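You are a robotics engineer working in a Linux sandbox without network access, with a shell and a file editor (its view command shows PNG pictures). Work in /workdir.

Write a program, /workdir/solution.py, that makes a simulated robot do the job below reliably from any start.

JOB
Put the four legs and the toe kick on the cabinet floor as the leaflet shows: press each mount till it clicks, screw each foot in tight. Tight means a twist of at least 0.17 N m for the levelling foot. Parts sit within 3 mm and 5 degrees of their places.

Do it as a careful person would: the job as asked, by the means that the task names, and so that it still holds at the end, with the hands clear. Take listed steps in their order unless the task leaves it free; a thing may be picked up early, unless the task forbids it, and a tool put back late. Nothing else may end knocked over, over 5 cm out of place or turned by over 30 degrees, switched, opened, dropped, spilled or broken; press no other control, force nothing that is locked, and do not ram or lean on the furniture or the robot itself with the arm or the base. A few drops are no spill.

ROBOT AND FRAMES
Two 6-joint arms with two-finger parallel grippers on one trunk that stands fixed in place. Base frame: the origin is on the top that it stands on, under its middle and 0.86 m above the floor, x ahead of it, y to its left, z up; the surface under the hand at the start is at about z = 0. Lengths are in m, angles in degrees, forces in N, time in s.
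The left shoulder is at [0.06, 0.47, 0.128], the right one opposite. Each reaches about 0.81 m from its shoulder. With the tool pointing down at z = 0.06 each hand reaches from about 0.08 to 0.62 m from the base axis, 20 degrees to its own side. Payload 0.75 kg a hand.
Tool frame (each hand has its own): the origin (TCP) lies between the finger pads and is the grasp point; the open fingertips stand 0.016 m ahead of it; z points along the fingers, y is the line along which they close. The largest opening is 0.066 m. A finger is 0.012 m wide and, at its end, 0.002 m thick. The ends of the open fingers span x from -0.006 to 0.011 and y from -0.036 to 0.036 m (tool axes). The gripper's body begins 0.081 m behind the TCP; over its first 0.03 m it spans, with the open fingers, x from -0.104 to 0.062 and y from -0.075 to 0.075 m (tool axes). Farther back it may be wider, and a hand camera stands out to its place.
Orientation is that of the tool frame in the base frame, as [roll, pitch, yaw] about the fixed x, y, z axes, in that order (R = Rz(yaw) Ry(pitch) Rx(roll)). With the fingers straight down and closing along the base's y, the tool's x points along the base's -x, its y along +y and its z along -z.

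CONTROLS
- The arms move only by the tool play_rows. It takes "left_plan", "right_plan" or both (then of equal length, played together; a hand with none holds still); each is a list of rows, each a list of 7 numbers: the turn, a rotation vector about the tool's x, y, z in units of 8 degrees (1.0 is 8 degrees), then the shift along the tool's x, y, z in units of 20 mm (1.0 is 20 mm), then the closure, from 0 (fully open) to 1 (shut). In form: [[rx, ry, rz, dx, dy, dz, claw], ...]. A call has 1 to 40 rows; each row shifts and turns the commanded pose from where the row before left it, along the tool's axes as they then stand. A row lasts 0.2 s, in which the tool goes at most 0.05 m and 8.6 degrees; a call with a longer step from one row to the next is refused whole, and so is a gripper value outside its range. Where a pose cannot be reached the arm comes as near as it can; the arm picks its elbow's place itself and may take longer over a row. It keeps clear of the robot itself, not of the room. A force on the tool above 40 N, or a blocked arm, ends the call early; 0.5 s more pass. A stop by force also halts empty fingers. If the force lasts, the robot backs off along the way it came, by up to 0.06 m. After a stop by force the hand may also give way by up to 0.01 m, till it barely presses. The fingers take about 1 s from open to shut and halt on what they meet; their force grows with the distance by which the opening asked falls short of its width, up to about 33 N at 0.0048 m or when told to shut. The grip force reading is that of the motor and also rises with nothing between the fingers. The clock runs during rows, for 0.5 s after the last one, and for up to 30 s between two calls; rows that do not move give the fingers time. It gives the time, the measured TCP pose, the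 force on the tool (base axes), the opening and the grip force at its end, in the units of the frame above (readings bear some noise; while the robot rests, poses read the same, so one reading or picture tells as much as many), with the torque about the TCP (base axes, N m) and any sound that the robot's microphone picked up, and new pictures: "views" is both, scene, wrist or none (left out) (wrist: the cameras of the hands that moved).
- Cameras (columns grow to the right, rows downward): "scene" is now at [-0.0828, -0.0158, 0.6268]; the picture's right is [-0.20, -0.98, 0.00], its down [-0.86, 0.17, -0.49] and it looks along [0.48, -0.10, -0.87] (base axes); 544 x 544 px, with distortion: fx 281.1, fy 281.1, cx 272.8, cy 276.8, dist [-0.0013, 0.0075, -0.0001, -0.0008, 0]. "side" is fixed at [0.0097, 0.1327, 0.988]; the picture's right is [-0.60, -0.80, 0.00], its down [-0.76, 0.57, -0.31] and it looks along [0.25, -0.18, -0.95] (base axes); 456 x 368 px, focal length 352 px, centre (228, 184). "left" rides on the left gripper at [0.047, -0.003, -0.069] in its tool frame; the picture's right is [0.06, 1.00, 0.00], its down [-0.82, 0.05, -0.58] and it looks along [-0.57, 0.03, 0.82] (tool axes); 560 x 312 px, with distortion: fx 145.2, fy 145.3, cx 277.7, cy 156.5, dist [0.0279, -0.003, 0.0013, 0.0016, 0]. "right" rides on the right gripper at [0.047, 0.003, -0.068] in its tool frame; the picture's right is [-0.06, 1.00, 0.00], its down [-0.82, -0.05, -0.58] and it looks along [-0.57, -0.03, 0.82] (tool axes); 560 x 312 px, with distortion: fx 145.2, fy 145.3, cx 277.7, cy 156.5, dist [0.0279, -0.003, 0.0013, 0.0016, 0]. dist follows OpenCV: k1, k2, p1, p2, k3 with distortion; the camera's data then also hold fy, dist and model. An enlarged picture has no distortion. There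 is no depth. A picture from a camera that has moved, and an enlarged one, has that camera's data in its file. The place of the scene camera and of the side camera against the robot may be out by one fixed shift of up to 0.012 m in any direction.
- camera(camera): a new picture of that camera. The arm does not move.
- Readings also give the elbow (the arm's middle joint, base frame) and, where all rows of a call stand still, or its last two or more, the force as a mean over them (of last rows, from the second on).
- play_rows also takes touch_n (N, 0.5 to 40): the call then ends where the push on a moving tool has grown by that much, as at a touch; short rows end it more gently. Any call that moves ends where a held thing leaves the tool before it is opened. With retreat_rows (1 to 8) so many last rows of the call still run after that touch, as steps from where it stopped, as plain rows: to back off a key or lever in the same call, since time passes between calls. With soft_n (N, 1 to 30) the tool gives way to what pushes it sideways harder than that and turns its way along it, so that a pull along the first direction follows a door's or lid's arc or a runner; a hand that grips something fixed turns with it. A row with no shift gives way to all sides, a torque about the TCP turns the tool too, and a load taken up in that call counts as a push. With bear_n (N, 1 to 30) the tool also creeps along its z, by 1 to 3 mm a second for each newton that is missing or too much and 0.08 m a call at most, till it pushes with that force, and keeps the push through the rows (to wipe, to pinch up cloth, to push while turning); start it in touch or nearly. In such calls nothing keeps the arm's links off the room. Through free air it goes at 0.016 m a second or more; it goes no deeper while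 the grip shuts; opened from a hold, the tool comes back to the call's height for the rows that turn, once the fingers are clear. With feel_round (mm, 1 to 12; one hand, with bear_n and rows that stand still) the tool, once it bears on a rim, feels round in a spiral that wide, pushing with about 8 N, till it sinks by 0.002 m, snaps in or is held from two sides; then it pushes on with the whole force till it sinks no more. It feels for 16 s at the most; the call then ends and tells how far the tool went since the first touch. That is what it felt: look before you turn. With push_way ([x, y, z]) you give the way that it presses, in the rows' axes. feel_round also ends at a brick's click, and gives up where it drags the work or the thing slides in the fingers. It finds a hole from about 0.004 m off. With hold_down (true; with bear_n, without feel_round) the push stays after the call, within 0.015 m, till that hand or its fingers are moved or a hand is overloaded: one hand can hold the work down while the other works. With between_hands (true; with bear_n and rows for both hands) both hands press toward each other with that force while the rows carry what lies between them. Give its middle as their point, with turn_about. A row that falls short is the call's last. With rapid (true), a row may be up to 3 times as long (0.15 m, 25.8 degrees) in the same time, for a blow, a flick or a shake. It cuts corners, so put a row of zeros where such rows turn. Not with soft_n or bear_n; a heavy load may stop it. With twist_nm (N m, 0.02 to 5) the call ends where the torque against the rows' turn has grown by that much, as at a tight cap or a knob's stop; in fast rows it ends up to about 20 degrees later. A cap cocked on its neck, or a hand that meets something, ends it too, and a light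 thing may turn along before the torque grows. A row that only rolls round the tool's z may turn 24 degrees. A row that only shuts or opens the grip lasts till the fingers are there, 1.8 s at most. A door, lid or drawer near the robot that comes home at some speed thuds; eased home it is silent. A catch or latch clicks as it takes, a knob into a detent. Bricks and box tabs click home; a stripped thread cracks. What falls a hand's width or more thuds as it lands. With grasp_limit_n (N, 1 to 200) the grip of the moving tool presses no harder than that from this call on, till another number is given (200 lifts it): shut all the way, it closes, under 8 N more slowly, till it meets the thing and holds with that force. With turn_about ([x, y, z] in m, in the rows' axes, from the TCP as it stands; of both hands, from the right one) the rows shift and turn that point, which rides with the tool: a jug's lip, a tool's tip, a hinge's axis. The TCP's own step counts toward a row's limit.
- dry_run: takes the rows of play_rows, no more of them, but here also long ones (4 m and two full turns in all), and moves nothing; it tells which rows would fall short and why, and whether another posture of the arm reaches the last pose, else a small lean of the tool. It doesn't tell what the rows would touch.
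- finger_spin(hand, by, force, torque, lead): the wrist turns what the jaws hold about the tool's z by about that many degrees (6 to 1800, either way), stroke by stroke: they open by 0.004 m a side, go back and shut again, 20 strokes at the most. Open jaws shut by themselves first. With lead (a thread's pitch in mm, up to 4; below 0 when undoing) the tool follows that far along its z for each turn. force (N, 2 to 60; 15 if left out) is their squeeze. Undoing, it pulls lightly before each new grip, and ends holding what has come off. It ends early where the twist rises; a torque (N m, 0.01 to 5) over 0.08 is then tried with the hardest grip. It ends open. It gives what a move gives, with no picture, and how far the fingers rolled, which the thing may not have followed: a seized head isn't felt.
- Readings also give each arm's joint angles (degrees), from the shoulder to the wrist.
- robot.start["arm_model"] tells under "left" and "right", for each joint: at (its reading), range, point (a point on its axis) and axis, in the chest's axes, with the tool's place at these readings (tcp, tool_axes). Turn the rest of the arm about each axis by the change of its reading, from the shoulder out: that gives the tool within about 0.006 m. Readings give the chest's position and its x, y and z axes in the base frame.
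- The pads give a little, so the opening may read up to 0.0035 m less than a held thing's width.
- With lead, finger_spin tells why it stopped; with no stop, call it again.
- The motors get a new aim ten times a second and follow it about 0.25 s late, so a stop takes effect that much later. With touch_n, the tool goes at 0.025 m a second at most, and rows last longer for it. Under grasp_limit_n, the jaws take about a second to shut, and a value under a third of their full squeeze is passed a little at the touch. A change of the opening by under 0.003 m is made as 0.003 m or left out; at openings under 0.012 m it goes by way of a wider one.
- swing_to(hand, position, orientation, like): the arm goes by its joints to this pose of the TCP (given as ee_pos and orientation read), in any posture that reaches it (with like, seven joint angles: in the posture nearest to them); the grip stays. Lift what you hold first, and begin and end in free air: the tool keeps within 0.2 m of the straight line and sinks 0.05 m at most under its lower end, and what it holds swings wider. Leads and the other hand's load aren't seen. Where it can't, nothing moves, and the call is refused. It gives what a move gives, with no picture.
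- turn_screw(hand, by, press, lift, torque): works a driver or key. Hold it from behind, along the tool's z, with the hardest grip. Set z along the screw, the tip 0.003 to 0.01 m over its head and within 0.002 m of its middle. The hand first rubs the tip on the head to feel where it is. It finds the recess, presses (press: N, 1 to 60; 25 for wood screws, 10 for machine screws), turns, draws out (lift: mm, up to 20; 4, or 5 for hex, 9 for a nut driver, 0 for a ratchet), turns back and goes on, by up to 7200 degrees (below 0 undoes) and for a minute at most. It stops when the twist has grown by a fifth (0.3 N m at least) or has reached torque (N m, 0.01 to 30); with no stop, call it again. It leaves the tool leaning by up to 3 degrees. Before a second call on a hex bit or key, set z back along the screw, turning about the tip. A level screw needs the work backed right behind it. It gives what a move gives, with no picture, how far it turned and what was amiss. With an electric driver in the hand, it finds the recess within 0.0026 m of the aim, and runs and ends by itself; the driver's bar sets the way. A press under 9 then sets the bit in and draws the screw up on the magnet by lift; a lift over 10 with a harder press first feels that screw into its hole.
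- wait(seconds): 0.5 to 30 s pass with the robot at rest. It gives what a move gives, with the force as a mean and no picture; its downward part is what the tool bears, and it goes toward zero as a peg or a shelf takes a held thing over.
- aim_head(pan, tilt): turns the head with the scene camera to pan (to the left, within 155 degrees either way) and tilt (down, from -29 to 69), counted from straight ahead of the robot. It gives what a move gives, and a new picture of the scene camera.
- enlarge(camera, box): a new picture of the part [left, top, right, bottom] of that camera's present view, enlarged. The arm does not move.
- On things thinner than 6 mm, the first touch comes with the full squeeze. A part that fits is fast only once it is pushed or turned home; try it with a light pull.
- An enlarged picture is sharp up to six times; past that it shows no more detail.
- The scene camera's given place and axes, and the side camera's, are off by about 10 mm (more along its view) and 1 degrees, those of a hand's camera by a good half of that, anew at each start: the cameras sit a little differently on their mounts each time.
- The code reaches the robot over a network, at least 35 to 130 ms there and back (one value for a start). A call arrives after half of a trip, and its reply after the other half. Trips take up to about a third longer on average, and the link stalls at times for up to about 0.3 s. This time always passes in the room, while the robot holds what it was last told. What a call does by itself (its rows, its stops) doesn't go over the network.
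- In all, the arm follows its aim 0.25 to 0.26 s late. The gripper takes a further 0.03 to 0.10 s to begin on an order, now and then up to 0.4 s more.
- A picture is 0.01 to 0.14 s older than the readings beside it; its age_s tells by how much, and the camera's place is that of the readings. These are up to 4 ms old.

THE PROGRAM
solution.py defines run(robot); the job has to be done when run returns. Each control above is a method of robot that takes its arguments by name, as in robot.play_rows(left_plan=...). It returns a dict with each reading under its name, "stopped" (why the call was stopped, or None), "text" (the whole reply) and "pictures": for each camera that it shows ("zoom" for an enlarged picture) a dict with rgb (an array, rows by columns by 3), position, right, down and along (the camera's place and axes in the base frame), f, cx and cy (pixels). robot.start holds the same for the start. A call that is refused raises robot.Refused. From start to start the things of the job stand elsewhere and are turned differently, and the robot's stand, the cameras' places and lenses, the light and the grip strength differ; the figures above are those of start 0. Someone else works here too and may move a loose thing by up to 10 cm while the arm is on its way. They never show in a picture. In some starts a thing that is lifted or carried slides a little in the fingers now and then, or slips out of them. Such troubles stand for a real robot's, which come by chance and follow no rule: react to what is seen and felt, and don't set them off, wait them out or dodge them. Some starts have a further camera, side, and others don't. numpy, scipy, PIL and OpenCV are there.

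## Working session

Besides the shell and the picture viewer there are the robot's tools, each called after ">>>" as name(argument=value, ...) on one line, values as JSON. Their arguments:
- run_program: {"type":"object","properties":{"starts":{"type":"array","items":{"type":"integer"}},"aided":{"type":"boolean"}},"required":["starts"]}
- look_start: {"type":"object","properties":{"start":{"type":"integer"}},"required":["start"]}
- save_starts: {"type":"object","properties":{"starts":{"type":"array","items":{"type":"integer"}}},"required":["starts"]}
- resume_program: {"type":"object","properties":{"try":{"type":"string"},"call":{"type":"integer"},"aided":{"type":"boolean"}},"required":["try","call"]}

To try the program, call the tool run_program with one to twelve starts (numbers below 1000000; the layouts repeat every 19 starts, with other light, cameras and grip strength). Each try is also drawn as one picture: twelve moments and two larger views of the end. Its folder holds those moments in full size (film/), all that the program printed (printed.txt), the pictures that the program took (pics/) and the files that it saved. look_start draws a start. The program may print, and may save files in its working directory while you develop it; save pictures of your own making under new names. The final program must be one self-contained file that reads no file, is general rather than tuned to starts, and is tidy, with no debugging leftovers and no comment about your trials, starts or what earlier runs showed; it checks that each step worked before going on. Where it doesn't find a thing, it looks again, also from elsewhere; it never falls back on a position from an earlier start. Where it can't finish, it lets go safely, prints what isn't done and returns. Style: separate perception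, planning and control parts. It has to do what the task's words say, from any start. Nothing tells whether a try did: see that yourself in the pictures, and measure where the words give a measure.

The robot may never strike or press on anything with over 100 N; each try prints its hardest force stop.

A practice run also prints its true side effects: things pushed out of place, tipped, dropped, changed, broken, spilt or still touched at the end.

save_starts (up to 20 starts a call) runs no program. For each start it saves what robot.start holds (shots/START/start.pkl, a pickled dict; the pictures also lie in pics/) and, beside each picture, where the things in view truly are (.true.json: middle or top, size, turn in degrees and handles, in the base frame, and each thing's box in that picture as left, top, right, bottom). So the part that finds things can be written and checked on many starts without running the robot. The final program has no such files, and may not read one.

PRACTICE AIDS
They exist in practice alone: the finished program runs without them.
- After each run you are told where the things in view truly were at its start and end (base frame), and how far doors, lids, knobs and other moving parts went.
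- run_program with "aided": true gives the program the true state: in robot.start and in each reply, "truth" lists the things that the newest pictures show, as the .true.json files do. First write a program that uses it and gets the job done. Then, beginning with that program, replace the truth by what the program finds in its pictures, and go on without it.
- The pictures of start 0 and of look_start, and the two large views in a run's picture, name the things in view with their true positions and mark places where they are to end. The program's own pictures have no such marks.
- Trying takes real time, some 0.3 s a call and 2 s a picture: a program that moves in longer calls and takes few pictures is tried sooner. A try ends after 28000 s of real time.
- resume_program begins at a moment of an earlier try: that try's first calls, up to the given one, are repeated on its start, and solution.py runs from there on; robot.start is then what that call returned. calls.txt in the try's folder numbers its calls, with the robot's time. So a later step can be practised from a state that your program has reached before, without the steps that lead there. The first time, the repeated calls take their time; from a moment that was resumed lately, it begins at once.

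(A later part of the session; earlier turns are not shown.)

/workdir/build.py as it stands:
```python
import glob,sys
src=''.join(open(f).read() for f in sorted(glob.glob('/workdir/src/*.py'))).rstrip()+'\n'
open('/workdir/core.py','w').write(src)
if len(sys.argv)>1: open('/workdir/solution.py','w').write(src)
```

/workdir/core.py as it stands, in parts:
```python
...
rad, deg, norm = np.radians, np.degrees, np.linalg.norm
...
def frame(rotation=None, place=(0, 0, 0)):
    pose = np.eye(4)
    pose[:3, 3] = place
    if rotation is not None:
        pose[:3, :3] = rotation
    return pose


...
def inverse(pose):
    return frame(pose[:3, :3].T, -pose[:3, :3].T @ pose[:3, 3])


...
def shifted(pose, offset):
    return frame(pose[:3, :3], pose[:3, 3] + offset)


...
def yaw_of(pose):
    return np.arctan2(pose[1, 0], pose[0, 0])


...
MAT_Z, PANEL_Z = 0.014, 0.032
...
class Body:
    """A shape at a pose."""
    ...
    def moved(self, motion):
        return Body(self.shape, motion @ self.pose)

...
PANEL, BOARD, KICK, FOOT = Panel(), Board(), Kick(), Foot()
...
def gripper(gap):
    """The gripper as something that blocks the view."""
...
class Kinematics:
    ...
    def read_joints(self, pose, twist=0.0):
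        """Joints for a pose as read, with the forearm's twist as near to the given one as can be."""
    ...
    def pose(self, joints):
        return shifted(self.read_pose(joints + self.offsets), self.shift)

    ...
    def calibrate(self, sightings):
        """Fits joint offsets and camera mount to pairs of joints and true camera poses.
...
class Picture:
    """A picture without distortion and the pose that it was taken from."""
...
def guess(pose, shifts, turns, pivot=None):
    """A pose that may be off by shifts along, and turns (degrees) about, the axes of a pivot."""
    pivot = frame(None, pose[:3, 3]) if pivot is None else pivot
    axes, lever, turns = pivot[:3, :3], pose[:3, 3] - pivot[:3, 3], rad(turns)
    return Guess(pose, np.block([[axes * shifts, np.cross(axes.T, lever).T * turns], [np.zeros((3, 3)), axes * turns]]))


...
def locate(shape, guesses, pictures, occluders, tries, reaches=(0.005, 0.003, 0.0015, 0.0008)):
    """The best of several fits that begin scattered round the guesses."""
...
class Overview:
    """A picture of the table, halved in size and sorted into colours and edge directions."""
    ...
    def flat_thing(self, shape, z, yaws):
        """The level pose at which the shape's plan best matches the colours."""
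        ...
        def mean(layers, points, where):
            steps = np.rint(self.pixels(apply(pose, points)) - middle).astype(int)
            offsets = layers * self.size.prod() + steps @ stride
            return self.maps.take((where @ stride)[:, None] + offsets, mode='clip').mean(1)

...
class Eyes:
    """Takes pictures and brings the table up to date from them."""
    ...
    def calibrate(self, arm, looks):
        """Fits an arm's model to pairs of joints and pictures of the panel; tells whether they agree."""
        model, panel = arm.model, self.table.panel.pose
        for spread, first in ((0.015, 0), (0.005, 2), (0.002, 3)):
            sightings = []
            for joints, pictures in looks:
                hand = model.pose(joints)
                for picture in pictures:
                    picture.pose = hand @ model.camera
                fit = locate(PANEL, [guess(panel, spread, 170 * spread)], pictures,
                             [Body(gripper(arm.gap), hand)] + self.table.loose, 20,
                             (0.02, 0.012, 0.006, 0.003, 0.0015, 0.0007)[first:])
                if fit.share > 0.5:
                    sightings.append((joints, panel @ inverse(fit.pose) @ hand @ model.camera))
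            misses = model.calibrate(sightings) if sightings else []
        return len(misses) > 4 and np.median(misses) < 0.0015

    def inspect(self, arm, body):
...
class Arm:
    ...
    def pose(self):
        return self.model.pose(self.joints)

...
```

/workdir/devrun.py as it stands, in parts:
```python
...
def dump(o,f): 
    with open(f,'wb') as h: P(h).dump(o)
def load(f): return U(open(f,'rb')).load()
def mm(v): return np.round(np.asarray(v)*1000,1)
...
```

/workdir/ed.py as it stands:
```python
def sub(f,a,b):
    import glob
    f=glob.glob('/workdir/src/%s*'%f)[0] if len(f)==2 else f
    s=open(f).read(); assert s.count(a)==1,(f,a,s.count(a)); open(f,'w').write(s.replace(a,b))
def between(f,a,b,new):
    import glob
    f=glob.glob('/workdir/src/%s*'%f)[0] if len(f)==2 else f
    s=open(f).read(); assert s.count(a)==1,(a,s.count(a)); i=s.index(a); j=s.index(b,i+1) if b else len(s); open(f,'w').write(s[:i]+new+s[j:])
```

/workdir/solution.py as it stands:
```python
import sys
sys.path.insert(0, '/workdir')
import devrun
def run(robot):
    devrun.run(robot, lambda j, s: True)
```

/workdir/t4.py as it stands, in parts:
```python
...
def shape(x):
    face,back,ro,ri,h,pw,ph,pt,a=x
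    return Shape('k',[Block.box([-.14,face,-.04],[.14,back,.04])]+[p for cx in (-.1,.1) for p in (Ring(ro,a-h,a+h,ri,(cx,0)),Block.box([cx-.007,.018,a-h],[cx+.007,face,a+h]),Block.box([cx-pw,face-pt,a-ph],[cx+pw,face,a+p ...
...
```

```bash
cd /workdir; cat src/40*.py
```

```text
# ----------------------------------------------------------------------------
# Perception: pictures and fitting shapes to their edges
# ----------------------------------------------------------------------------

def camera_pose(data):
    u, _, v = np.linalg.svd(np.column_stack([data['right'], data['down'], data['along']]))
    return frame(u @ v, data['position'])


class Picture:
    """A picture without distortion and the pose that it was taken from."""

    def __init__(self, data, pose=None):
        self.rgb = np.asarray(data['rgb'])
        self.smooth = cv2.GaussianBlur(self.rgb.astype(np.float32), (0, 0), 0.9)
        self.size = np.array(self.rgb.shape[1::-1])
        self.focal = data['f']
        self.centre = np.array([data['cx'], data['cy']]) - 0.5
        self.pose = camera_pose(data) if pose is None else pose
        self.grain = max(0.3, 0.55 * np.percentile(norm(np.diff(self.smooth[::4, ::2], axis=1), axis=2), 35))

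    @property
    def eye(self):
        return self.pose[:3, 3]

    def local(self, points):
        return (points - self.eye) @ self.pose[:3, :3]

    def project(self, points):
        local = self.local(points)
        return self.centre + self.focal * local[..., :2] / np.maximum(local[..., 2:], 1e-3)

    def holds(self, pixels, margin=3):
        return ((pixels > margin) & (pixels < self.size - 1 - margin)).all(-1)

    def rays(self, pixels):
        flat = (np.asarray(pixels, float) - self.centre) / self.focal
        return np.concatenate([flat, np.ones(flat.shape[:-1] + (1,))], -1) @ self.pose[:3, :3].T

    def on_level(self, pixels, z):
        rays = self.rays(pixels)
        return self.eye + rays * (z - self.eye[2]) / rays[..., 2:]

    def colours(self, pixels):
        grid = pixels.reshape(len(pixels), -1, 2).astype(np.float32)
        found = cv2.remap(self.smooth, grid, None, cv2.INTER_LINEAR, borderMode=cv2.BORDER_REPLICATE)
        return found.reshape(pixels.shape[:-1] + (3,))

    def edges_near(self, points, tangents, signs, reach, length):
        """Finds the edge next to each point, within reach pixels, and how far it stands out of the grain.

        A sign of 1 asks for an edge that is darker to the left of the tangent."""
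        pixels = self.project(points)
        along = unit(self.project(points + 1e-4 * tangents) - pixels)
        across = np.c_[-along[:, 1], along[:, 0]]
        steps, spans = np.arange(-reach - 2, reach + 3), np.linspace(-length, length, 3 if length < 2 else 5)
        profile = self.colours(pixels[:, None, None] + steps[None, :, None, None] * across[:, None, None]
                               + spans[None, None, :, None] * along[:, None, None]).mean(2)
        slope = (profile[:, 2:] - profile[:, :-2]) / 2
        strength = np.where(slope.sum(2) * signs[:, None] < 0, 0, norm(slope, axis=2))
        contrast = strength / np.sqrt(profile[:, 1:-1].mean(2) + 8)
        before, here, after = contrast[:, :-2], contrast[:, 1:-1], contrast[:, 2:]
        offsets = steps[2:-2] + 0.5 * (before - after) / np.minimum(before - 2 * here + after, -1e-6)
        merit = np.where((here >= before) & (here > after),
                         np.sqrt(here) * np.exp(-0.5 * (offsets / (0.8 * reach + 0.5)) ** 2), 0)
        rows, best = np.arange(len(points)), merit.argmax(1)
        found = merit[rows, best] > 0
        return (pixels + across * np.where(found, offsets[rows, best], 0)[:, None], across,
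                strength[rows, best + 1] * found / self.grain)


def stitch(wide, tiles, focal):
    """Joins enlarged pictures into one, each brought to the brightness of the wide picture."""
    corners = np.array([(np.array([u, v]) - tile.centre) * focal / tile.focal
                        for tile in tiles for u, v in ((0, 0), tile.size - 1)])
    centre, size = -corners.min(0), np.ptp(corners, axis=0).astype(int)

    def resampled(picture, values, border):
        scale = focal / picture.focal
        warp = np.c_[scale * np.eye(2), centre - scale * picture.centre]
        return cv2.warpAffine(values, warp, tuple(int(n) for n in size), borderMode=border)

    coarse = resampled(wide, wide.rgb.astype(np.float32), cv2.BORDER_REPLICATE)
    total, weights = coarse * 1e-4, np.full(coarse.shape[:2], 1e-4, np.float32)
    for tile in tiles:
        fine = resampled(tile, tile.rgb.astype(np.float32), cv2.BORDER_REPLICATE)
        ramps = [np.minimum(np.arange(n), np.arange(n)[::-1]).clip(0, 20) / 20 for n in tile.size[::-1]]
        weight = resampled(tile, np.outer(*ramps).astype(np.float32), cv2.BORDER_CONSTANT)
        fair = (weight > 0.5) & (fine.max(2) < 240) & (coarse.min(2) > 25) & (fine.min(2) > 25)
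        gain = np.median(coarse[fair] / fine[fair], 0) if fair.sum() > 100 else 1
        total += fine * gain * weight[..., None]
        weights += weight
    rgb = (total / weights[..., None]).clip(0, 255).astype(np.uint8)
    return Picture({'rgb': rgb, 'f': focal, 'cx': centre[0] + 0.5, 'cy': centre[1] + 0.5}, wide.pose)


TRUST = 0.1
Guess = namedtuple('Guess', 'pose spread')
Fit = namedtuple('Fit', 'pose share count')


def guess(pose, shifts, turns, pivot=None):
    """A pose that may be off by shifts along, and turns (degrees) about, the axes of a pivot."""
    pivot = frame(None, pose[:3, 3]) if pivot is None else pivot
    axes, lever, turns = pivot[:3, :3], pose[:3, 3] - pivot[:3, 3], rad(turns)
    return Guess(pose, np.block([[axes * shifts, np.cross(axes.T, lever).T * turns], [np.zeros((3, 3)), axes * turns]]))


def find_edges(shape, pose, picture, reach, occluders):
    """Pairs the edge points of a shape that are in sight with edges of the picture, within a reach in metres.

    Signs of less than one are only hints for a wide search."""
    points, tangents, signs = shape.edges(apply(inverse(pose), picture.eye))
    signs = signs if reach > 0.002 else np.trunc(signs)
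    world = apply(pose, points)
    seen = picture.holds(picture.project(world)) & (picture.local(world)[:, 2] > 0.02)
    seen[seen] = ~hidden(world[seen], picture.eye, occluders)
    if seen.sum() < 3:
        return None
    world, tangents = world[seen], tangents[seen] @ pose[:3, :3].T
    scale = picture.focal / np.median(picture.local(world)[:, 2])
    pixels, across, strength = picture.edges_near(
        world, tangents, signs[seen], int(np.clip(reach * scale, 2, 60)), np.clip(0.0012 * scale, 1.5, 4))
    breadth = norm(np.cross(tangents, unit(world - picture.eye)), axis=1)
    weight, sigma = np.clip((strength - 1.6) / 3, 0, 1), max(0.25 * reach * scale, 0.35)
    return picture, points[seen], pixels, across, breadth, weight, sigma


def fit_pose(shape, prior, pictures, reaches, occluders=(), start=None):
    """Moves a shape from a guess until its edges lie on those in the pictures, sought within each reach in turn."""
    pose, firmness = prior.pose if start is None else start, np.linalg.inv(prior.spread @ prior.spread.T)
    for reach in reaches:
        matches = list(filter(None, (find_edges(shape, pose, picture, reach, occluders) for picture in pictures)))
        if not matches:
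            return Fit(prior.pose, 0.0, 0)
        for _ in range(4):
            normal, pull = firmness, -firmness @ difference(pose, prior.pose)
            count = sought = 0
            for picture, points, pixels, across, breadth, weight, sigma in matches:
                world = apply(pose, points)
                local = picture.local(world)
                miss = ((picture.project(world) - pixels) * across).sum(1) / sigma
                gradient = np.c_[across, -(across * local[:, :2]).sum(1) / local[:, 2]]
                gradient = gradient @ picture.pose[:3, :3].T * picture.focal / (local[:, 2:] * sigma)
                jacobian = np.c_[gradient, np.cross(world - pose[:3, 3], gradient)]
                trust = TRUST * breadth * weight / (1 + (miss / 1.5) ** 2) ** 2
                normal = normal + jacobian.T @ (jacobian * trust[:, None])
                pull = pull - jacobian.T @ (trust * miss)
                count, sought = count + breadth @ ((abs(miss) < 2.5) & (weight > 0.3)), sought + breadth.sum()
            pose = twisted(pose, np.linalg.solve(normal, pull))
    return Fit(pose, count / sought, count)


def locate(shape, guesses, pictures, occluders, tries, reaches=(0.005, 0.003, 0.0015, 0.0008)):
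    """The best of several fits that begin scattered round the guesses."""
    occluders = [body for body in occluders if any(
        body.hides(apply(guesses[0].pose, shape.points), picture.eye).any() for picture in pictures)]
    scatter = np.random.default_rng(0).normal(size=(tries, 6))
    scatter[0] = 0
    best, best_merit = Fit(guesses[0].pose, 0.0, 0), 0
    for k, draw in enumerate(scatter):
        for prior in guesses:
            fit = fit_pose(shape, prior, pictures, reaches, occluders, twisted(prior.pose, prior.spread @ draw))
            surprise = norm(np.linalg.solve(prior.spread, difference(fit.pose, prior.pose)))
            merit = fit.share * fit.count ** 0.5 * np.exp(-0.004 * surprise ** 2)
            if merit > best_merit:
                best, best_merit = fit, merit
        if best.share > 0.92 - 0.015 * k:
            break
    return best


def hunt(shape, poses, pictures, occluders):
    """The best fit to be found from rough poses: round after round, the best few are shaken and fitted again."""
    random, fits = np.random.default_rng(0), []
    for k in range(10):
        fits += [fit_pose(shape, guess(pose, 0.012, 20), pictures, (0.008, 0.005, 0.003, 0.0015, 0.0008), occluders)
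                 for pose in poses]
        fits.sort(key=lambda fit: -fit.share * fit.count ** 0.5)
        if fits[0].share > 0.9 - 0.03 * k:
            break
        poses = [twisted(fits[rank].pose, random.normal(size=6) * np.repeat([0.005, 0.25], 3))
                 for rank in (0, 0, 1, 2, 4, 7, 11, 16) for _ in range(4)]
    return fits[0]
```

```bash
cd /workdir; sed -n 27,156p src/50_finding.py; sed -n 278,292p src/20_shapes.py; sed -n 183,193p src/55_eyes.py; sed -n 1,115p src/60_planning.py
```

```text
class Overview:
    """A picture of the table, halved in size and sorted into colours and edge directions."""

    def __init__(self, picture):
        self.picture = picture
        small = picture.smooth[::2, ::2]
        self.size = np.array(small.shape[1::-1])
        near = picture.project(lattice(np.arange(0.1, 0.5, 0.005), np.arange(-0.3, 0.3, 0.005), [PANEL_Z]))
        samples = picture.colours(near[picture.holds(near)][None])[0]
        white = np.median(samples[samples.min(1) >= np.percentile(samples.min(1), 85)], 0)
        logs = np.log((small + 4) / (white + 4))
        traits = np.dstack([logs.mean(2), logs[..., 0] - logs[..., 1], logs[..., 2] - logs[..., 1]])
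        odds = np.array([np.exp(-0.5 * (((traits - np.float32(middle)) / np.float32(spread)) ** 2).sum(2))
                         for middle, spread in PALETTE.values()])
        self.colours = odds / (odds.sum(0) + 0.003)
        self.colours[GREY] += self.colours[PALE]
        self.colours[PALE] = self.colours[GREY] + self.colours[WHITE]
        self.colours[DARK] += self.colours[BLACK]
        slopes = [cv2.Sobel(np.sqrt(small / white), cv2.CV_32F, *order) / 8 for order in ((1, 0), (0, 1))]
        strongest = (slopes[0] ** 2 + slopes[1] ** 2).argmax(2)[..., None]
        across, down = (np.take_along_axis(slope, strongest, 2)[..., 0] for slope in slopes)
        strength, angle = np.minimum(np.hypot(across, down) / 0.035, 1), np.arctan2(down, across)
        edges = [cv2.blur(cv2.dilate(strength * np.cos(angle - k * np.pi / DIRECTIONS) ** 8, np.ones((3, 3))), (3, 3))
                 for k in range(DIRECTIONS)]
        self.maps = np.array([cv2.dilate(layer, np.ones((2, 2))) for layer in self.colours] + edges, np.float32)

    def pixels(self, points):
        return self.picture.project(points) / 2

    def look_up(self, layers, pixels):
        at = np.clip(np.rint(pixels).astype(int), 0, self.size - 1)
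        return self.maps[layers, at[..., 1], at[..., 0]]

    def flat_thing(self, shape, z, yaws):
        """The level pose at which the shape's plan best matches the colours."""
        cell = 0.005
        xs, ys = (np.arange(low - 0.1, high + 0.1, cell) for low, high in WORK_AREA.T)
        pixels = self.pixels(lattice(xs, ys, [z])).reshape(len(xs), len(ys), 2)
        span = np.arange(-70, 71) * cell
        offsets = lattice(span, span, [0]).reshape(len(span), len(span), 3)
        best = (-np.inf, None)
        for yaw in yaws:
            local = offsets @ rot_z(yaw)
            score = sum(cv2.filter2D(self.look_up(colour, pixels), -1, weight, borderType=cv2.BORDER_CONSTANT)
                        for colour, weight in shape.plan(local[..., 0], local[..., 1]).items())
            i, j = np.unravel_index(score.argmax(), score.shape)
            if score[i, j] > best[0]:
                best = score[i, j], frame(rot_z(yaw), [xs[i], ys[j], z])
        return best[1]

    def places(self, shape, odds):
        """The pixels at which the shape's colours and edges show, the best first."""
        pixels = lattice(np.arange(0, self.size[0], 2), np.arange(0, self.size[1], 2), [0])[:, :2].astype(int)
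        places = self.picture.on_level(2 * pixels, MAT_Z + 0.9 * shape.half)
        likely = cv2.blur(sum(self.colours[colour] for colour in shape.skin), (17, 17))[pixels[:, 1], pixels[:, 0]]
        level, least = (0.055, 0.15) if shape is KICK else (0.01, 0.35)
        keep = (odds(self.picture.on_level(2 * pixels, MAT_Z + level)) > 0) & (likely > least)
        pixels, places, scores = pixels[keep], places[keep], np.zeros(keep.sum())
        cells, turns = (places[:, :2] // 0.15) @ [1, 100], attitudes(shape, 22.5)
        for cell in np.unique(cells):
            here = cells == cell
            scores[here] = np.max([self.match(shape, frame(turn, places[here].mean(0)), pixels[here])
                                   for turn in turns], 0)
        found = []
        while len(found) < 40 and scores.max(initial=0) > 0.1:
            found.append(pixels[scores.argmax()])
            scores[norm(places - places[scores.argmax()], axis=1) < (0.035 if shape is KICK else 0.022)] = 0
        return found

    def guesses(self, shape, pixel):
        """A few different poses, level with the mat, at which the shape matches round the pixel."""
        pixels = pixel + lattice(np.arange(-7, 8), np.arange(-7, 8), [0])[:, :2].astype(int)
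        turns = np.array(attitudes(shape, 15))
        levels = MAT_Z - (shape.points @ turns[:, 2].T).min(0)
        scores = np.array([self.match(shape, frame(turn, self.picture.on_level(2 * pixel, level)), pixels)
                           for turn, level in zip(turns, levels)])
        merit, axes = scores.max(1), turns[:, :, 0 if shape is KICK else 2]
        picks = {0}
        for _ in range(4):
            k = merit.argmax()
            picks.add(k)
            merit *= 1 - 0.04 * (axes @ axes[k] > 0.85)
            merit[k] = 0
        return [frame(turns[k], self.picture.on_level(2 * pixels[scores[k].argmax()], levels[k]))
                for k in picks if scores[k].max() > 0.7 * scores.max()]

    def match(self, shape, pose, pixels):
        """How well the shape, looking as it does at this pose, matches at each of the pixels."""
        pose, edges, (spots, colours) = shape.sketch(pose, self.picture.eye)
        middle, stride = self.pixels(pose[:3, 3]), np.array([1, self.size[0]])

        def mean(layers, points, where):
            steps = np.rint(self.pixels(apply(pose, points)) - middle).astype(int)
            offsets = layers * self.size.prod() + steps @ stride
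            return self.maps.take((where @ stride)[:, None] + offsets, mode='clip').mean(1)

        score = np.min([mean(colour, spots[colours == colour], pixels)
                        for colour in shape.skin if (colours == colour).sum() > 3], 0)
        fair = score > 0.35
        if fair.any():
            points, tangents = (values[::2] for values in edges[:2])
            along = self.pixels(apply(pose, points + 1e-4 * tangents)) - self.pixels(apply(pose, points))
            directions = np.rint(np.arctan2(along[:, 0], -along[:, 1]) * DIRECTIONS / np.pi).astype(int) % DIRECTIONS
            score[fair] *= mean(len(PALETTE) + directions, points, pixels[fair]) * (len(points) / 80) ** 0.15
        return score * fair

    def colour_share(self, body, occluders):
        """The share of the body's skin that shows the right colour, and the share that is in sight."""
        spots, colours = body.shape.spots(apply(inverse(body.pose), self.picture.eye))
        spots = apply(body.pose, spots)
        seen = ~hidden(spots, self.picture.eye, occluders)
        right = self.look_up(colours, self.pixels(spots))
        shares = [right[seen & (colours == colour)] for colour in body.shape.skin]
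        return min([share.mean() for share in shares if len(share) > 3], default=0), seen.mean()

    def lacks(self, body, things):
        """Whether a body that should be in sight does not show."""
        others = [thing for thing in things if not thing.same(body)]
        fit = locate(body.shape, [guess(body.pose, 0.0025, 1.5)], [self.picture], others, 10, (0.003, 0.002, 0.0015))
        colour, in_sight = self.colour_share(Body(body.shape, fit.pose), others)
        return in_sight > 0.35 and fit.share * colour < 0.25

    def stands_out(self, body):
        """Near 1 if the body's main colour ends at its outline, less if it goes on all round."""
        pixels = self.pixels(body.points)
        ways = circle(1, 0, 24)[0][:, :2]
        halo = pixels[(pixels @ ways.T).argmax(0)] + 4 * ways
        return min(1, 1.4 - self.look_up(next(iter(body.shape.skin)), halo).mean())


TUBE = Turned('tube', [Ring(0.0148, -0.0393, 0.038), Ring(0.0148, 0.036, 0.0393, 0.0101)],
              [(0.0148, -0.0393), (0.0148, 0.0393)],
              {DARK: rings(*((0.0148, z) for z in np.linspace(-0.032, 0.032, 6)), (0.004, 0.039), (0.004, -0.039))},
              [(*circle(0.01, 0.039, 56), 1)])
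NEIGHBOURS = Shape('leaflet and door beside the board',
                   [Block([[-1, 0, 0.727], [0, 1, 0], [0, -1, 0], [0, 0, 1], [1, 0, 0]],
                          [-0.207, 0.25, 0.24, 0.255, 0.42]),
                    Block.box([-0.16, 0.358, -MAT_Z], [0.14, 0.83, 0.005])])
ROOM = Shape('table and mast', [Block([UP], [0]), Ring(0.045, 0, 0.02, centre=(0.03, 0)),
                                Ring(0.022, 0, 0.15, centre=(0.02, 0)), Ring(0.035, 0.15, 0.7, centre=(-0.01, 0))])

# How many there are, the width where they are gripped, the height of their origin over the panel
# when they are home, how far above that they enter, and the tilts in which they can be set down.
Fitting = namedtuple('Fitting', 'count width seat travel rests')
FITTINGS = {MOUNT: Fitting(4, 0.04, 0.009, 0.0105, (0, 27, 110)),
            parts = [Body(seat.shape, pose @ part) for seat, part in table.placed.items()]
            fit = locate(PANEL, [guess(pose, *spread)], [overview.picture], parts, 8,
                         (0.02, 0.012, 0.006, 0.003, 0.0015, 0.001))
            if fit.share > best.share + 0.1 * anew:
                best = fit
            if best.share > 0.7:
                break
        if best.pose is None:
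            raise Trouble('the cabinet floor is not in sight')
        return best.pose

# ----------------------------------------------------------------------------
# Planning
# ----------------------------------------------------------------------------

Move = namedtuple('Move', 'cost side pose opening aim', defaults=(np.inf, None, None, None, None))
SPINS = [frame(rot_z(a)) for a in rad(np.arange(0, 360, 15))]
# Angles by which the tool may lean on a part, and the heights at which the pads then touch it.
HOLDS = {MOUNT: ((0, 30, 60, 90), (0.007, 0.0115, 0.0148, 0.016)),
         TUBE: ((0, 170), (0.021, 0.021)),
         KICK: ((0, 50), (0.026, 0.026)),
         FOOT: ((0, 90, 130, 150), (0.011, 0.01, 0.004, 0.004))}
REGRASP_COST = 3.5
HOLE_REACH, OVERHANG = 0.548, 0.01
# The room round its own shoulder that an arm keeps its hand out of.
PEDESTAL = Ring(0.112, -0.2, 0.06)
HAND_POINTS = hand_points(FULL_GAP)


def cheapest(moves):
    return min(moves, key=lambda move: move.cost, default=Move())


def grasp(shape, lean):
    """The tool's pose on a part; it leans about the line along which the fingers close."""
    across = (KICK.FACE + KICK.BACK) / 2 if shape is KICK else 0
    return backed(frame(rot_y(np.pi + rad(lean)), [0, across, np.interp(abs(lean), *HOLDS[shape])]), PAD)


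def clip_grasps(leans):
    """The tool's poses across the toe kick's clips, leaning from its top toward their open side."""
    return [backed(frame(rot_z(-np.pi / 2) @ rot_y(np.pi + lean) @ rot_z(roll), [x, 0, np.mean(KICK.CLIP)]), PAD)
            for lean, x, roll in lattice(rad(leans), [-0.1, 0.1], [0, np.pi])]


def grasps(body):
    """All grasps of such a part, each with its cost, the straightest first."""
    shape, most = body.shape, HOLDS[body.shape][0][-1]
    for lean in sorted(range(-most, most + 1, 10), key=abs):
        for roll in (SPINS[0], SPINS[12]) if shape is KICK else SPINS[:1]:
            yield min(abs(lean) / 40, 1.5), grasp(shape, lean) @ roll
    for hold in clip_grasps(range(40, 131, 10)) if on_its_back(body) else ():
        yield 1.5, hold


def spins(shape):
    return SPINS[:1] if shape is KICK else SPINS


def clearance(points, obstacles, enough=0.03):
    """The least distance from each set of points (last but one axis) to the obstacles."""
    flat = points.reshape(-1, 3)
    room = np.full(len(flat), enough)
    for body in obstacles:
        near = ((flat - body.place) ** 2).sum(1) < (body.shape.radius + enough) ** 2
        if near.any():
            room[near] = np.minimum(room[near], body.distance(flat[near]))
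    return room.reshape(points.shape[:-1]).min(-1)


def carried(poses, points):
    """The points as they lie with each of the poses."""
    poses = np.asarray(poses)
    return points @ np.swapaxes(poses[..., :3, :3], -1, -2) + poses[..., None, :3, 3]


def arc(start, goal, bump, count):
    """A joint path that eases in and out, while the shoulder lifts the arm by the bump on the way."""
    share = np.arange(1, count + 1) / count
    path = start + np.outer(share ** 2 * (3 - 2 * share), goal - start)
    path[:, 1] -= bump * np.sin(np.pi * share)
    return path


def pointing_down(place, yaw=0.0):
    return frame(rot_z(yaw) @ rot_y(np.pi), place)


class Planner:
    """Chooses arms, grasps, paths and places from what is known about the table.

    It shuns moves like those that have failed, and with each failure accepts a little less room for the fingers."""

    def __init__(self, table, arms):
        self.table, self.arms = table, arms
        self.failed = []

    def strain(self, side, pose):
        """How awkward a pose is for an arm; infinite if it cannot take it."""
        joints = self.arms[side].model.joints(pose)
        if joints is None:
            return np.inf
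        _, _, elbow, twist, bend, roll = abs(deg(joints))
        if elbow < 25 or twist > 80 or deg(joints[4]) < 14 or bend > 120 or roll > 166:
            return np.inf
        if elbow > 135 and PEDESTAL.distance(apply(pose, HAND_POINTS) - self.arms[side].model.shoulder).min() < 0:
            return np.inf
        return (max(0, 55 - elbow) / 40 + max(0, 30 - bend) / 20 + max(0, roll - 130) / 80 + (twist / 70) ** 2
                + 0.08 * abs(joints - self.arms[side].joints).sum())

    def caution(self, side, pose):
        """A cost for being like the moves that have failed."""
        return sum(np.exp(-(norm(pose[:3, 3] - move.pose[:3, 3]) / 0.05) ** 2)
                   * (0.4 + 1.2 * (move.side == side) * (pose[:3, 1] @ move.pose[:3, 1]) ** 4
                      * np.exp(-(angle_between(pose[:3, 2], move.pose[:3, 2]) / 20) ** 2))
                   for move in self.failed if move.side)

    def reach(self, side, place):
        model = self.arms[side].model
        return norm((place - model.shoulder - model.shift)[..., :2], axis=-1)

    def best_pose(self, side, poses, width, rise, obstacles, steepest=62):
        """The best of the tool poses at which to grip or let go of a thing of that width.

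        The hand has to get there along its fingers, and straight down from the height rise."""
        poses = np.array([pose for pose in poses if tilt_of(pose) > 180 - steepest])
```

```bash
cd /workdir; grep -h "CAL miss" runs/0[34]*/log.txt | awk '{print}' | python -c "
import sys,re
L=[l for l in sys.stdin]
import numpy as np
S=[];O=[];C=[]
for l in L[2::3]:
    g=re.findall(r'\[([^\]]*)\]',l); 
    m=np.array(g[0].split(),float)
    if len(m)>4 and np.median(m)<1.5:
        O.append(np.array(g[1].split(),float)); S.append(np.array(g[2].split(),float)); C.append(np.array(g[3].split(),float))
S=np.array(S);O=np.array(O);C=np.array(C)
np.set_printoptions(precision=1,suppress=True)
print(len(S),'shift sd',S.std(0),'max',abs(S).max(0)); print('off sd',O.std(0),abs(O).max(0)); print('cam',C.mean(0),C.std(0))
print(np.sort(np.linalg.norm(S,axis=1))[::-1][:20])
"; grep -c "could not be calibrated" runs/0[34]*/printed.txt | grep -v ":0"; ls runs/0[34]*/log.txt | wc -l
```

```text
116 shift sd [11.3 11.3  0.8] max [29.7 36.1  2. ]
off sd [0.9 0.2 0.3 2.5 1.1 1.9] [2.5 0.6 0.7 5.9 2.4 6. ]
cam [ 47.5  -0.1 -69.1] [4.9 5.  5.9]
[44.7 38.3 33.4 30.3 29.5 28.5 26.3 26.  24.9 24.9 24.6 24.2 23.7 22.7
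 22.7 22.1 21.3 21.  20.7 20.5]
runs/047_start301/printed.txt:2
runs/047_start302/printed.txt:2
runs/048_start301/printed.txt:2
runs/048_start302/printed.txt:2
67
```

```bash
cd /workdir; ls runs/042_start110/pics | head -30; cat runs/042_start110/pics/013_zoom.json 2>/dev/null | head -c 900; echo; sed -n 1,50p src/70_arm.py; sed -n 1,45p src/55_eyes.py; grep -n "def plan" -A12 src/20_shapes.py; sed -n 1,17p src/50_finding.py
```

```text
000_left.json
000_left.png
000_right.json
000_right.png
000_scene.json
000_scene.png
000_side.json
000_side.png
004_scene.json
004_scene.png
005_zoom.json
005_zoom.png
006_zoom.json
006_zoom.png
007_zoom.json
007_zoom.png
008_zoom.json
008_zoom.png
009_zoom.json
009_zoom.png
010_zoom.json
010_zoom.png
011_zoom.json
011_zoom.png
012_zoom.json
012_zoom.png
015_zoom.json
015_zoom.png
016_zoom.json
016_zoom.png

# ----------------------------------------------------------------------------
# Control: moving an arm
# ----------------------------------------------------------------------------

DEAD_BAND = rad([0.20, 0.62, 0.55, 0.25, 0.12, 0.32])
STIFFNESS = np.array([43.0, 265.0, 227.0, 10.0, 37.0, 10.4])


class Arm:
    """Moves one arm along joint paths and makes up for the friction in its joints."""

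    def __init__(self, robot, side):
        self.robot, self.side = robot, side
        self.model = Kinematics(side)
        self.claw = 0.0
        self.heard = ''
        self.take(robot.start)
        self.forget_aim()
        self.lens = Picture(robot.start['pictures'][side])
        self.model.camera = self.model.given_camera = inverse(self.read_pose) @ self.lens.pose

    def take(self, reply):
        self.reply = reply
        self.heard += str(reply.get('heard', ''))
        turn = Rotation.from_euler('xyz', self.reading('orientation'), degrees=True)
        self.read_pose = frame(turn.as_matrix(), self.reading('ee_pos'))
        sign = SIDES[self.side]
        coarse = rad(self.reading('joint angles'))[[0, 1, 3, 4, 5, 6]] * [sign, 1, 1, sign, 1, sign]
        fine = self.model.read_joints(self.read_pose, coarse[3])
        self.joints = fine if fine is not None and abs(fine - coarse).max() < rad(0.6) else coarse
        return reply

    def reading(self, name):
        return self.reply[f'{self.side}_{name}']

    @property
    def pose(self):
        return self.model.pose(self.joints)

    @property
    def eye(self):
        return self.pose @ self.model.camera

    @property
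    def gap(self):
        return self.reading('finger_gap')

    @property
    def push_force(self):
        """How hard the tool pushes down; below zero it pulls."""
# ----------------------------------------------------------------------------
# Perception: keeping track of the table
# ----------------------------------------------------------------------------

class Trouble(Exception):
    """A step did not work out."""


Seat = namedtuple('Seat', 'shape hole')


class Table:
    """What is known about the things on the table and in the hands.

    Placed parts are kept in the panel's frame. Doubted ones were missed by the head camera, unseen ones by a
    hand camera. Ghosts are loose things that turned out not to be there."""

    def __init__(self):
        self.panel = self.board = None
        self.loose = []
        self.held = {}
        self.placed = {}
        self.home = set()
        self.doubted = set()
        self.unseen = Counter()
        self.ghosts = []

    @property
    def grounds(self):
        return [self.panel, self.board, Body(ROOM, np.eye(4))]

    @property
    def assembly(self):
        return [self.panel] + [self.part(seat) for seat in self.placed]

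    @property
    def everything(self):
        return self.assembly + self.loose + self.grounds[1:] + [Body(NEIGHBOURS, self.board.pose)]

    def part(self, seat):
        return Body(seat.shape, self.panel.pose @ self.placed[seat])

    def seats(self, shape):
        return [Seat(shape, hole) for hole in range(FITTINGS[shape].count)]

167:    def plan(self, x, y):
168-        """What speaks for each colour at these places of the panel's plane."""
169-        beyond = np.maximum(abs(x) - self.HALF[0], abs(y) - self.HALF[1])
170-        stripe = (beyond < 0) & (y > self.STRIPE[0]) & (y < self.STRIPE[1])
171-        return {WHITE: 1.0 * (beyond < 0) - stripe - (beyond > 0) * (beyond < 0.03), BLUE: 3.0 * stripe}
172-
173-
174-class Board(Shape):
175-    """The kit board: origin in the middle of its mat, x toward the leaflet."""
176-
177-    HALF = np.array([0.17, 0.3])
178-    RIM = 0.006
179-    HOLDERS = ((-0.132, 0.197, 0.012), (-0.078, 0.258, 0.012), (0.084, 0.197, 0.022), (0.138, 0.258, 0.022))
--
194:    def plan(self, x, y):
195-        beyond = np.maximum(abs(x) - self.HALF[0], abs(y) - self.HALF[1])
196-        return {MAT: 1.0 * (beyond < 0) - (beyond > 0) * (beyond < 0.03), WOOD: -0.5 * (beyond < -0.01)}
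197-
198-
199-class Kick(Shape):
200-    """The toe kick: origin at half height between the clips' middles, y toward its board."""
201-
202-    FACE, BACK, half = 0.031, 0.043, 0.04
203-    CLIP, CLIP_WIDTH = (0.0025, 0.0165), 0.0384
204-
205-    def __init__(self):
206-        face, back, top = self.FACE, self.BACK, self.half
# ----------------------------------------------------------------------------
# Perception: finding things in a view of the whole table
# ----------------------------------------------------------------------------

# Middle and spread of log brightness, log red/green and log blue/green, measured against white.
PALETTE = {WHITE: ((-0.08, 0.0, 0.0), (0.17, 0.04, 0.045)),
           BLUE: ((-0.9, -0.47, 0.58), (0.4, 0.15, 0.15)),
           MAT: ((-1.15, -0.11, -0.04), (0.22, 0.05, 0.04)),
           WOOD: ((-0.6, 0.15, -0.32), (0.4, 0.07, 0.1)),
           DARK: ((-2.05, -0.05, 0.05), (0.33, 0.12, 0.12)),
           GREY: ((-0.9, -0.08, 0.075), (0.33, 0.05, 0.04)),
           PALE: ((-0.52, -0.03, 0.02), (0.2, 0.045, 0.05)),
           BLACK: ((-3.0, 0.0, 0.0), (0.5, 0.2, 0.2))}
WORK_AREA = np.array([[0.04, -0.5], [0.68, 0.5]])
DIRECTIONS = 8
```

```bash
cd /workdir; export OMP_NUM_THREADS=1; cat runs/042_start110/pics/015_zoom.json | head -c 700; echo; ls runs/042_start110/pics | sed -n 25,100p | grep png | tr '\n' ' '; ls runs/042_start110/ck | head -3
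cat > mkcal.py <<'E'
"""offline calibration sets from earlier dev runs -> cal/*.pkl"""
import glob,json,os,sys
from devrun import *
from PIL import Image
os.makedirs('cal',exist_ok=True)
for d in sorted(glob.glob('runs/042_*')+glob.glob('runs/039_*')+glob.glob('runs/034_*')):
    cks=sorted(glob.glob(d+'/ck/*.pkl'))
    try: D=load(cks[0])
    except Exception as e: print(d,'skip',e); continue
    job,n=D['job'],D['n']
    fs=[f for f in sorted(glob.glob(d+'/pics/*_zoom.json')) if 13<=int(os.path.basename(f).split('_')[0])<=min(n+1,60)]
    sets={'left':[],'right':[]}
    P=[]
    for f in fs:
        j=json.load(open(f)); j['rgb']=np.array(Image.open(f[:-4]+'png').convert('RGB'))
        if j['rgb'].shape[:2]!=(312,560): continue
        P.append(Picture(j))
    pairs=[(a,b) for a,b in zip(P,P[1:]) if norm(a.eye-b.eye)<.001 and b.focal>1.5*a.focal and a.focal<200]
    side='left'
    for a,b in pairs:
        m=job.arms[side].model; q=m.read_joints(a.pose@inverse(m.given_camera))
        if side=='left' and len(sets[side])>=7: side='right'; m=job.arms[side].model; q=m.read_joints(a.pose@inverse(m.given_camera))
        sets[side].append((q,[a,b]))
    ok=all(len(v)==7 and all(q is not None for q,_ in v) for v in sets.values())
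    print(d,len(pairs),ok)
    if ok:
        for side,looks in sets.items(): dump(dict(side=side,model=job.arms[side].model,gap=.066,looks=looks,table=job.table),'cal/%s_%s.pkl'%(d[5:],side))
E
python mkcal.py 2>&1 | tail -40
```

```text
{"position": [0.2496, 0.0405, 0.2727], "right": [0.8886, 0.4585, 0.015], "down": [0.372, -0.7392, 0.5615], "along": [0.2685, -0.4933, -0.8274], "f": 149.1, "cx": 280.0, "cy": 156.9, "age_s": 0.034}
012_zoom.png 015_zoom.png 016_zoom.png 018_zoom.png 019_zoom.png 022_zoom.png 023_zoom.png 025_zoom.png 026_zoom.png 029_zoom.png 030_zoom.png 032_zoom.png 033_zoom.png 036_zoom.png 037_zoom.png 041_zoom.png 042_zoom.png 045_zoom.png 046_zoom.png 048_zoom.png 049_zoom.png 052_zoom.png 053_zoom.png 056_zoom.png 057_zoom.png 059_zoom.png 060_zoom.png 063_zoom.png 064_zoom.png 067_zoom.png 069_zoom.png 079_zoom.png 081_zoom.png 082_zoom.png 083_zoom.png 085_zoom.png 100_zoom.png 105_zoom.png 0054.pkl
0066.pkl
0090.pkl
runs/034_start20 11 False
runs/034_start21 11 False
runs/034_start22 11 False
runs/034_start23 11 False
runs/034_start24 11 False
runs/034_start25 11 False
runs/034_start26 11 False
runs/034_start28 11 False
runs/034_start34 11 False
runs/034_start37 11 False
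runs/034_start53 11 False
runs/034_start56 11 False
runs/039_start29 11 False
runs/039_start32 11 False
runs/039_start36 11 False
runs/039_start39 11 False
runs/039_start42 11 False
runs/039_start44 11 False
runs/039_start47 11 False
runs/039_start72 11 False
runs/039_start75 11 False
runs/039_start85 11 False
runs/039_start91 11 False
runs/039_start94 11 False
runs/042_start104 11 False
runs/042_start110 11 False
runs/042_start41 11 False
runs/042_start48 11 False
runs/042_start50 11 False
runs/042_start51 11 False
runs/042_start55 11 False
runs/042_start58 11 False
runs/042_start61 11 False
runs/042_start63 11 False
runs/042_start75 11 False
runs/042_start94 11 False
```

```bash
cd /workdir; export OMP_NUM_THREADS=1; sed -i 's/<=min(n+1,60)/<=80/; s/    side=.left.$/    side="left"; pairs=pairs[:14]/' mkcal.py; python mkcal.py 2>&1 | grep -c True; cp runs/048_start301/ov/0032_cal.pkl cal/301_left.pkl; cp runs/048_start301/ov/0085_cal.pkl cal/301_right.pkl; cp runs/048_start302/ov/0032_cal.pkl cal/302_left.pkl; cp runs/048_start302/ov/0054_cal.pkl cal/302_right.pkl; ls cal | wc -l
cat > t40.py <<'E'
"""offline calibration test: python t40.py EXTRA_MM part nparts"""
import glob,sys,copy
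from devrun import *
extra=float(sys.argv[1])/1000; part,parts=int(sys.argv[2]),int(sys.argv[3])
class A: pass
bad=0; N=0; T=0
for i,f in enumerate(sorted(glob.glob('cal/*.pkl'))):
    if i%parts!=part or (len(sys.argv)>4 and not any(k in f for k in sys.argv[4:])): continue
    D=load(f); m=D['model']; ref=copy.copy(m); m.offsets=np.zeros(6); m.shift=np.zeros(3); m.camera=m.given_camera
    t=D['table']; a=np.random.default_rng(i).uniform(0,2*np.pi); off=extra*np.array([np.cos(a),np.sin(a),0])
    t.panel=Body(PANEL,shifted(t.panel.pose,off)); t.loose=[b.moved(frame(None,off)) for b in t.loose]
    arm=A(); arm.model=m; arm.gap=D['gap']; arm.side=D['side']
    e=Eyes.__new__(Eyes); e.table=t; t0=time.process_time()
    ok=e.calibrate(arm,D['looks']); t0=time.process_time()-t0; N+=1; T+=t0
    m=arm.model; q=D['looks'][0][0]; d=norm(m.pose(q)[:3,3]-off-ref.pose(q)[:3,3])
    if not ok or d>.002: print(f,ok,'tcp diff',mm(d),'shift',mm(m.shift),'off',deg(m.offsets),'cpu %.0f'%t0,flush=True)
    bad+=not ok
print('extra',extra,'bad',bad,'of',N,'cpu %.1f'%(T/N))
E
(python t40.py 0 0 2 > o0.txt 2>&1 &  python t40.py 30 1 2 > o1.txt 2>&1; wait); cat o0.txt o1.txt
```

```text
36
76
cal/301_left.pkl False tcp diff 34.8 shift [1.7 2.8 2.1] off [ 5.2 -2.2  2.  -5.2  1.8  6.8] cpu 15
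cal/302_left.pkl True tcp diff 29.3 shift [-25.1  13.5  -0.6] off [ 0.3 -0.4  0.2 -1.6 -0.5 -0.6] cpu 9
extra 0.0 bad 1 of 38 cpu 5.0
cal/034_start23_right.pkl False tcp diff 8.6 shift [-20.8 -27.2   0.1] off [ 1.8  0.3  0.7 -1.7  0.2  1.2] cpu 11
cal/034_start34_right.pkl False tcp diff 68.9 shift [  6.2 -13.4   0.6] off [ 3.   5.6 -0.5 -2.4 -2.3  3.7] cpu 14
cal/039_start47_right.pkl False tcp diff 40.9 shift [  2.3 -19.1  -0.5] off [ 0.2  0.7  1.2 -1.1 -1.8 -2.6] cpu 14
cal/042_start48_right.pkl False tcp diff 56.3 shift [0. 0. 0.] off [0. 0. 0. 0. 0. 0.] cpu 15
cal/042_start55_right.pkl False tcp diff 41.4 shift [0. 0. 0.] off [0. 0. 0. 0. 0. 0.] cpu 15
cal/042_start94_right.pkl False tcp diff 59.1 shift [0. 0. 0.] off [0. 0. 0. 0. 0. 0.] cpu 14
cal/301_right.pkl True tcp diff 37.7 shift [ 1.9 27.  -0.7] off [ 1.5 -0.1  0.3 -0.9 -0.1  1.1] cpu 11
cal/302_right.pkl False tcp diff 30.0 shift [0. 0. 0.] off [0. 0. 0. 0. 0. 0.] cpu 15
extra 0.03 bad 7 of 38 cpu 6.9
```

```bash
cd /workdir; export OMP_NUM_THREADS=1; cat > e21.py <<'E'
from ed import *
sub('55','''        for spread, first in ((0.015, 0), (0.005, 2), (0.002, 3)):
            sightings = []
            for joints, pictures in looks:
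                hand = model.pose(joints)
                for picture in pictures:
                    picture.pose = hand @ model.camera
                fit = locate(PANEL, [guess(panel, spread, 170 * spread)], pictures,
                             [Body(gripper(arm.gap), hand)] + self.table.loose, 20,
                             (0.02, 0.012, 0.006, 0.003, 0.0015, 0.0007)[first:])
                if fit.share > 0.5:
                    sightings.append((joints, panel @ inverse(fit.pose) @ hand @ model.camera))
            misses = model.calibrate(sightings) if sightings else []
        return len(misses) > 4 and np.median(misses) < 0.0015
''','''        model.offsets, model.shift, model.camera = np.zeros(6), np.zeros(3), model.given_camera
        yaws = yaw_of(panel) + rad(np.arange(-12, 13, 3))
        for spread, first in ((0.015, 0), (0.005, 2), (0.002, 3)):
            sightings = []
            for joints, pictures in looks:
                hand = model.pose(joints)
                for picture in pictures:
                    picture.pose = hand @ model.camera
                poses = [panel] if first else [Overview(pictures[0]).flat_thing(PANEL, PANEL_Z, yaws), panel]
                fit = locate(PANEL, [guess(pose, spread, 170 * spread) for pose in poses], pictures,
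                             [Body(gripper(arm.gap), hand)] + self.table.loose, 20,
                             (0.02, 0.012, 0.006, 0.003, 0.0015, 0.0007)[first:])
                sightings.append((fit.share, joints, panel @ inverse(fit.pose) @ hand @ model.camera))
            least = max(0.5, 0.75 * max((share for share, _, _ in sightings), default=0) * (first == 0))
            sightings = [sighting for share, *sighting in sightings if share > least]
            misses = model.calibrate(sightings) if sightings else []
        return len(misses) > 4 and np.median(misses) < 0.0015
''')
E
python e21.py; python build.py; grep -n "def yaw_of" -A4 src/10*; (python t40.py 0 0 2 > o0.txt 2>&1 &  python t40.py 30 1 2 > o1.txt 2>&1; wait); cat o0.txt o1.txt
```

```text
98:def yaw_of(pose):
99-    return np.arctan2(pose[1, 0], pose[0, 0])
100-
101-
102-def uprighted(pose):
cal/301_left.pkl True tcp diff 42.0 shift [26.2 35.3  0.6] off [ 1.2 -0.2  0.2 -4.2  1.4  3.2] cpu 5
cal/302_left.pkl True tcp diff 29.2 shift [-25.1  13.4  -0.6] off [ 0.3 -0.3  0.2 -1.6 -0.5 -0.6] cpu 9
extra 0.0 bad 0 of 38 cpu 7.0
cal/301_right.pkl True tcp diff 37.7 shift [-4.1 31.4 -1.9] off [ 0.7 -0.1 -0.2 -0.8  0.5  0.4] cpu 13
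cal/302_right.pkl True tcp diff 30.7 shift [-17.7  37.7  -0.8] off [-1.2 -0.2 -0.7  4.1  0.3  0.4] cpu 5
extra 0.03 bad 0 of 38 cpu 7.3
```

```bash
cd /workdir; export OMP_NUM_THREADS=1; cat > e22.py <<'E'
from ed import *
sub('55','''                sightings.append((fit.share, joints, panel @ inverse(fit.pose) @ hand @ model.camera))
            least = max(0.5, 0.75 * max((share for share, _, _ in sightings), default=0) * (first == 0))
            sightings = [sighting for share, *sighting in sightings if share > least]
''','''                if fit.share > (0.5 if first else 0.65):
                    sightings.append((joints, panel @ inverse(fit.pose) @ hand @ model.camera))
''')
E
python e22.py; python build.py; (python t40.py 50 0 2 > o0.txt 2>&1 &  python t40.py 50 1 2 > o1.txt 2>&1; wait); cat o0.txt o1.txt
```

```text
cal/301_left.pkl True tcp diff 42.0 shift [52.5 -7.2  0.5] off [ 1.2 -0.2  0.2 -4.2  1.4  3.2] cpu 5
cal/302_left.pkl True tcp diff 29.2 shift [ 14.1 -17.4  -0.5] off [ 0.3 -0.3  0.1 -1.6 -0.5 -0.6] cpu 8
extra 0.05 bad 0 of 38 cpu 6.4
cal/301_right.pkl True tcp diff 37.7 shift [-24.   32.2  -1.8] off [ 0.7 -0.1 -0.2 -0.8  0.5  0.4] cpu 13
cal/302_right.pkl True tcp diff 30.7 shift [-13.2  57.2  -0.8] off [-1.2 -0.2 -0.7  4.1  0.3  0.4] cpu 5
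extra 0.05 bad 0 of 38 cpu 6.7
```

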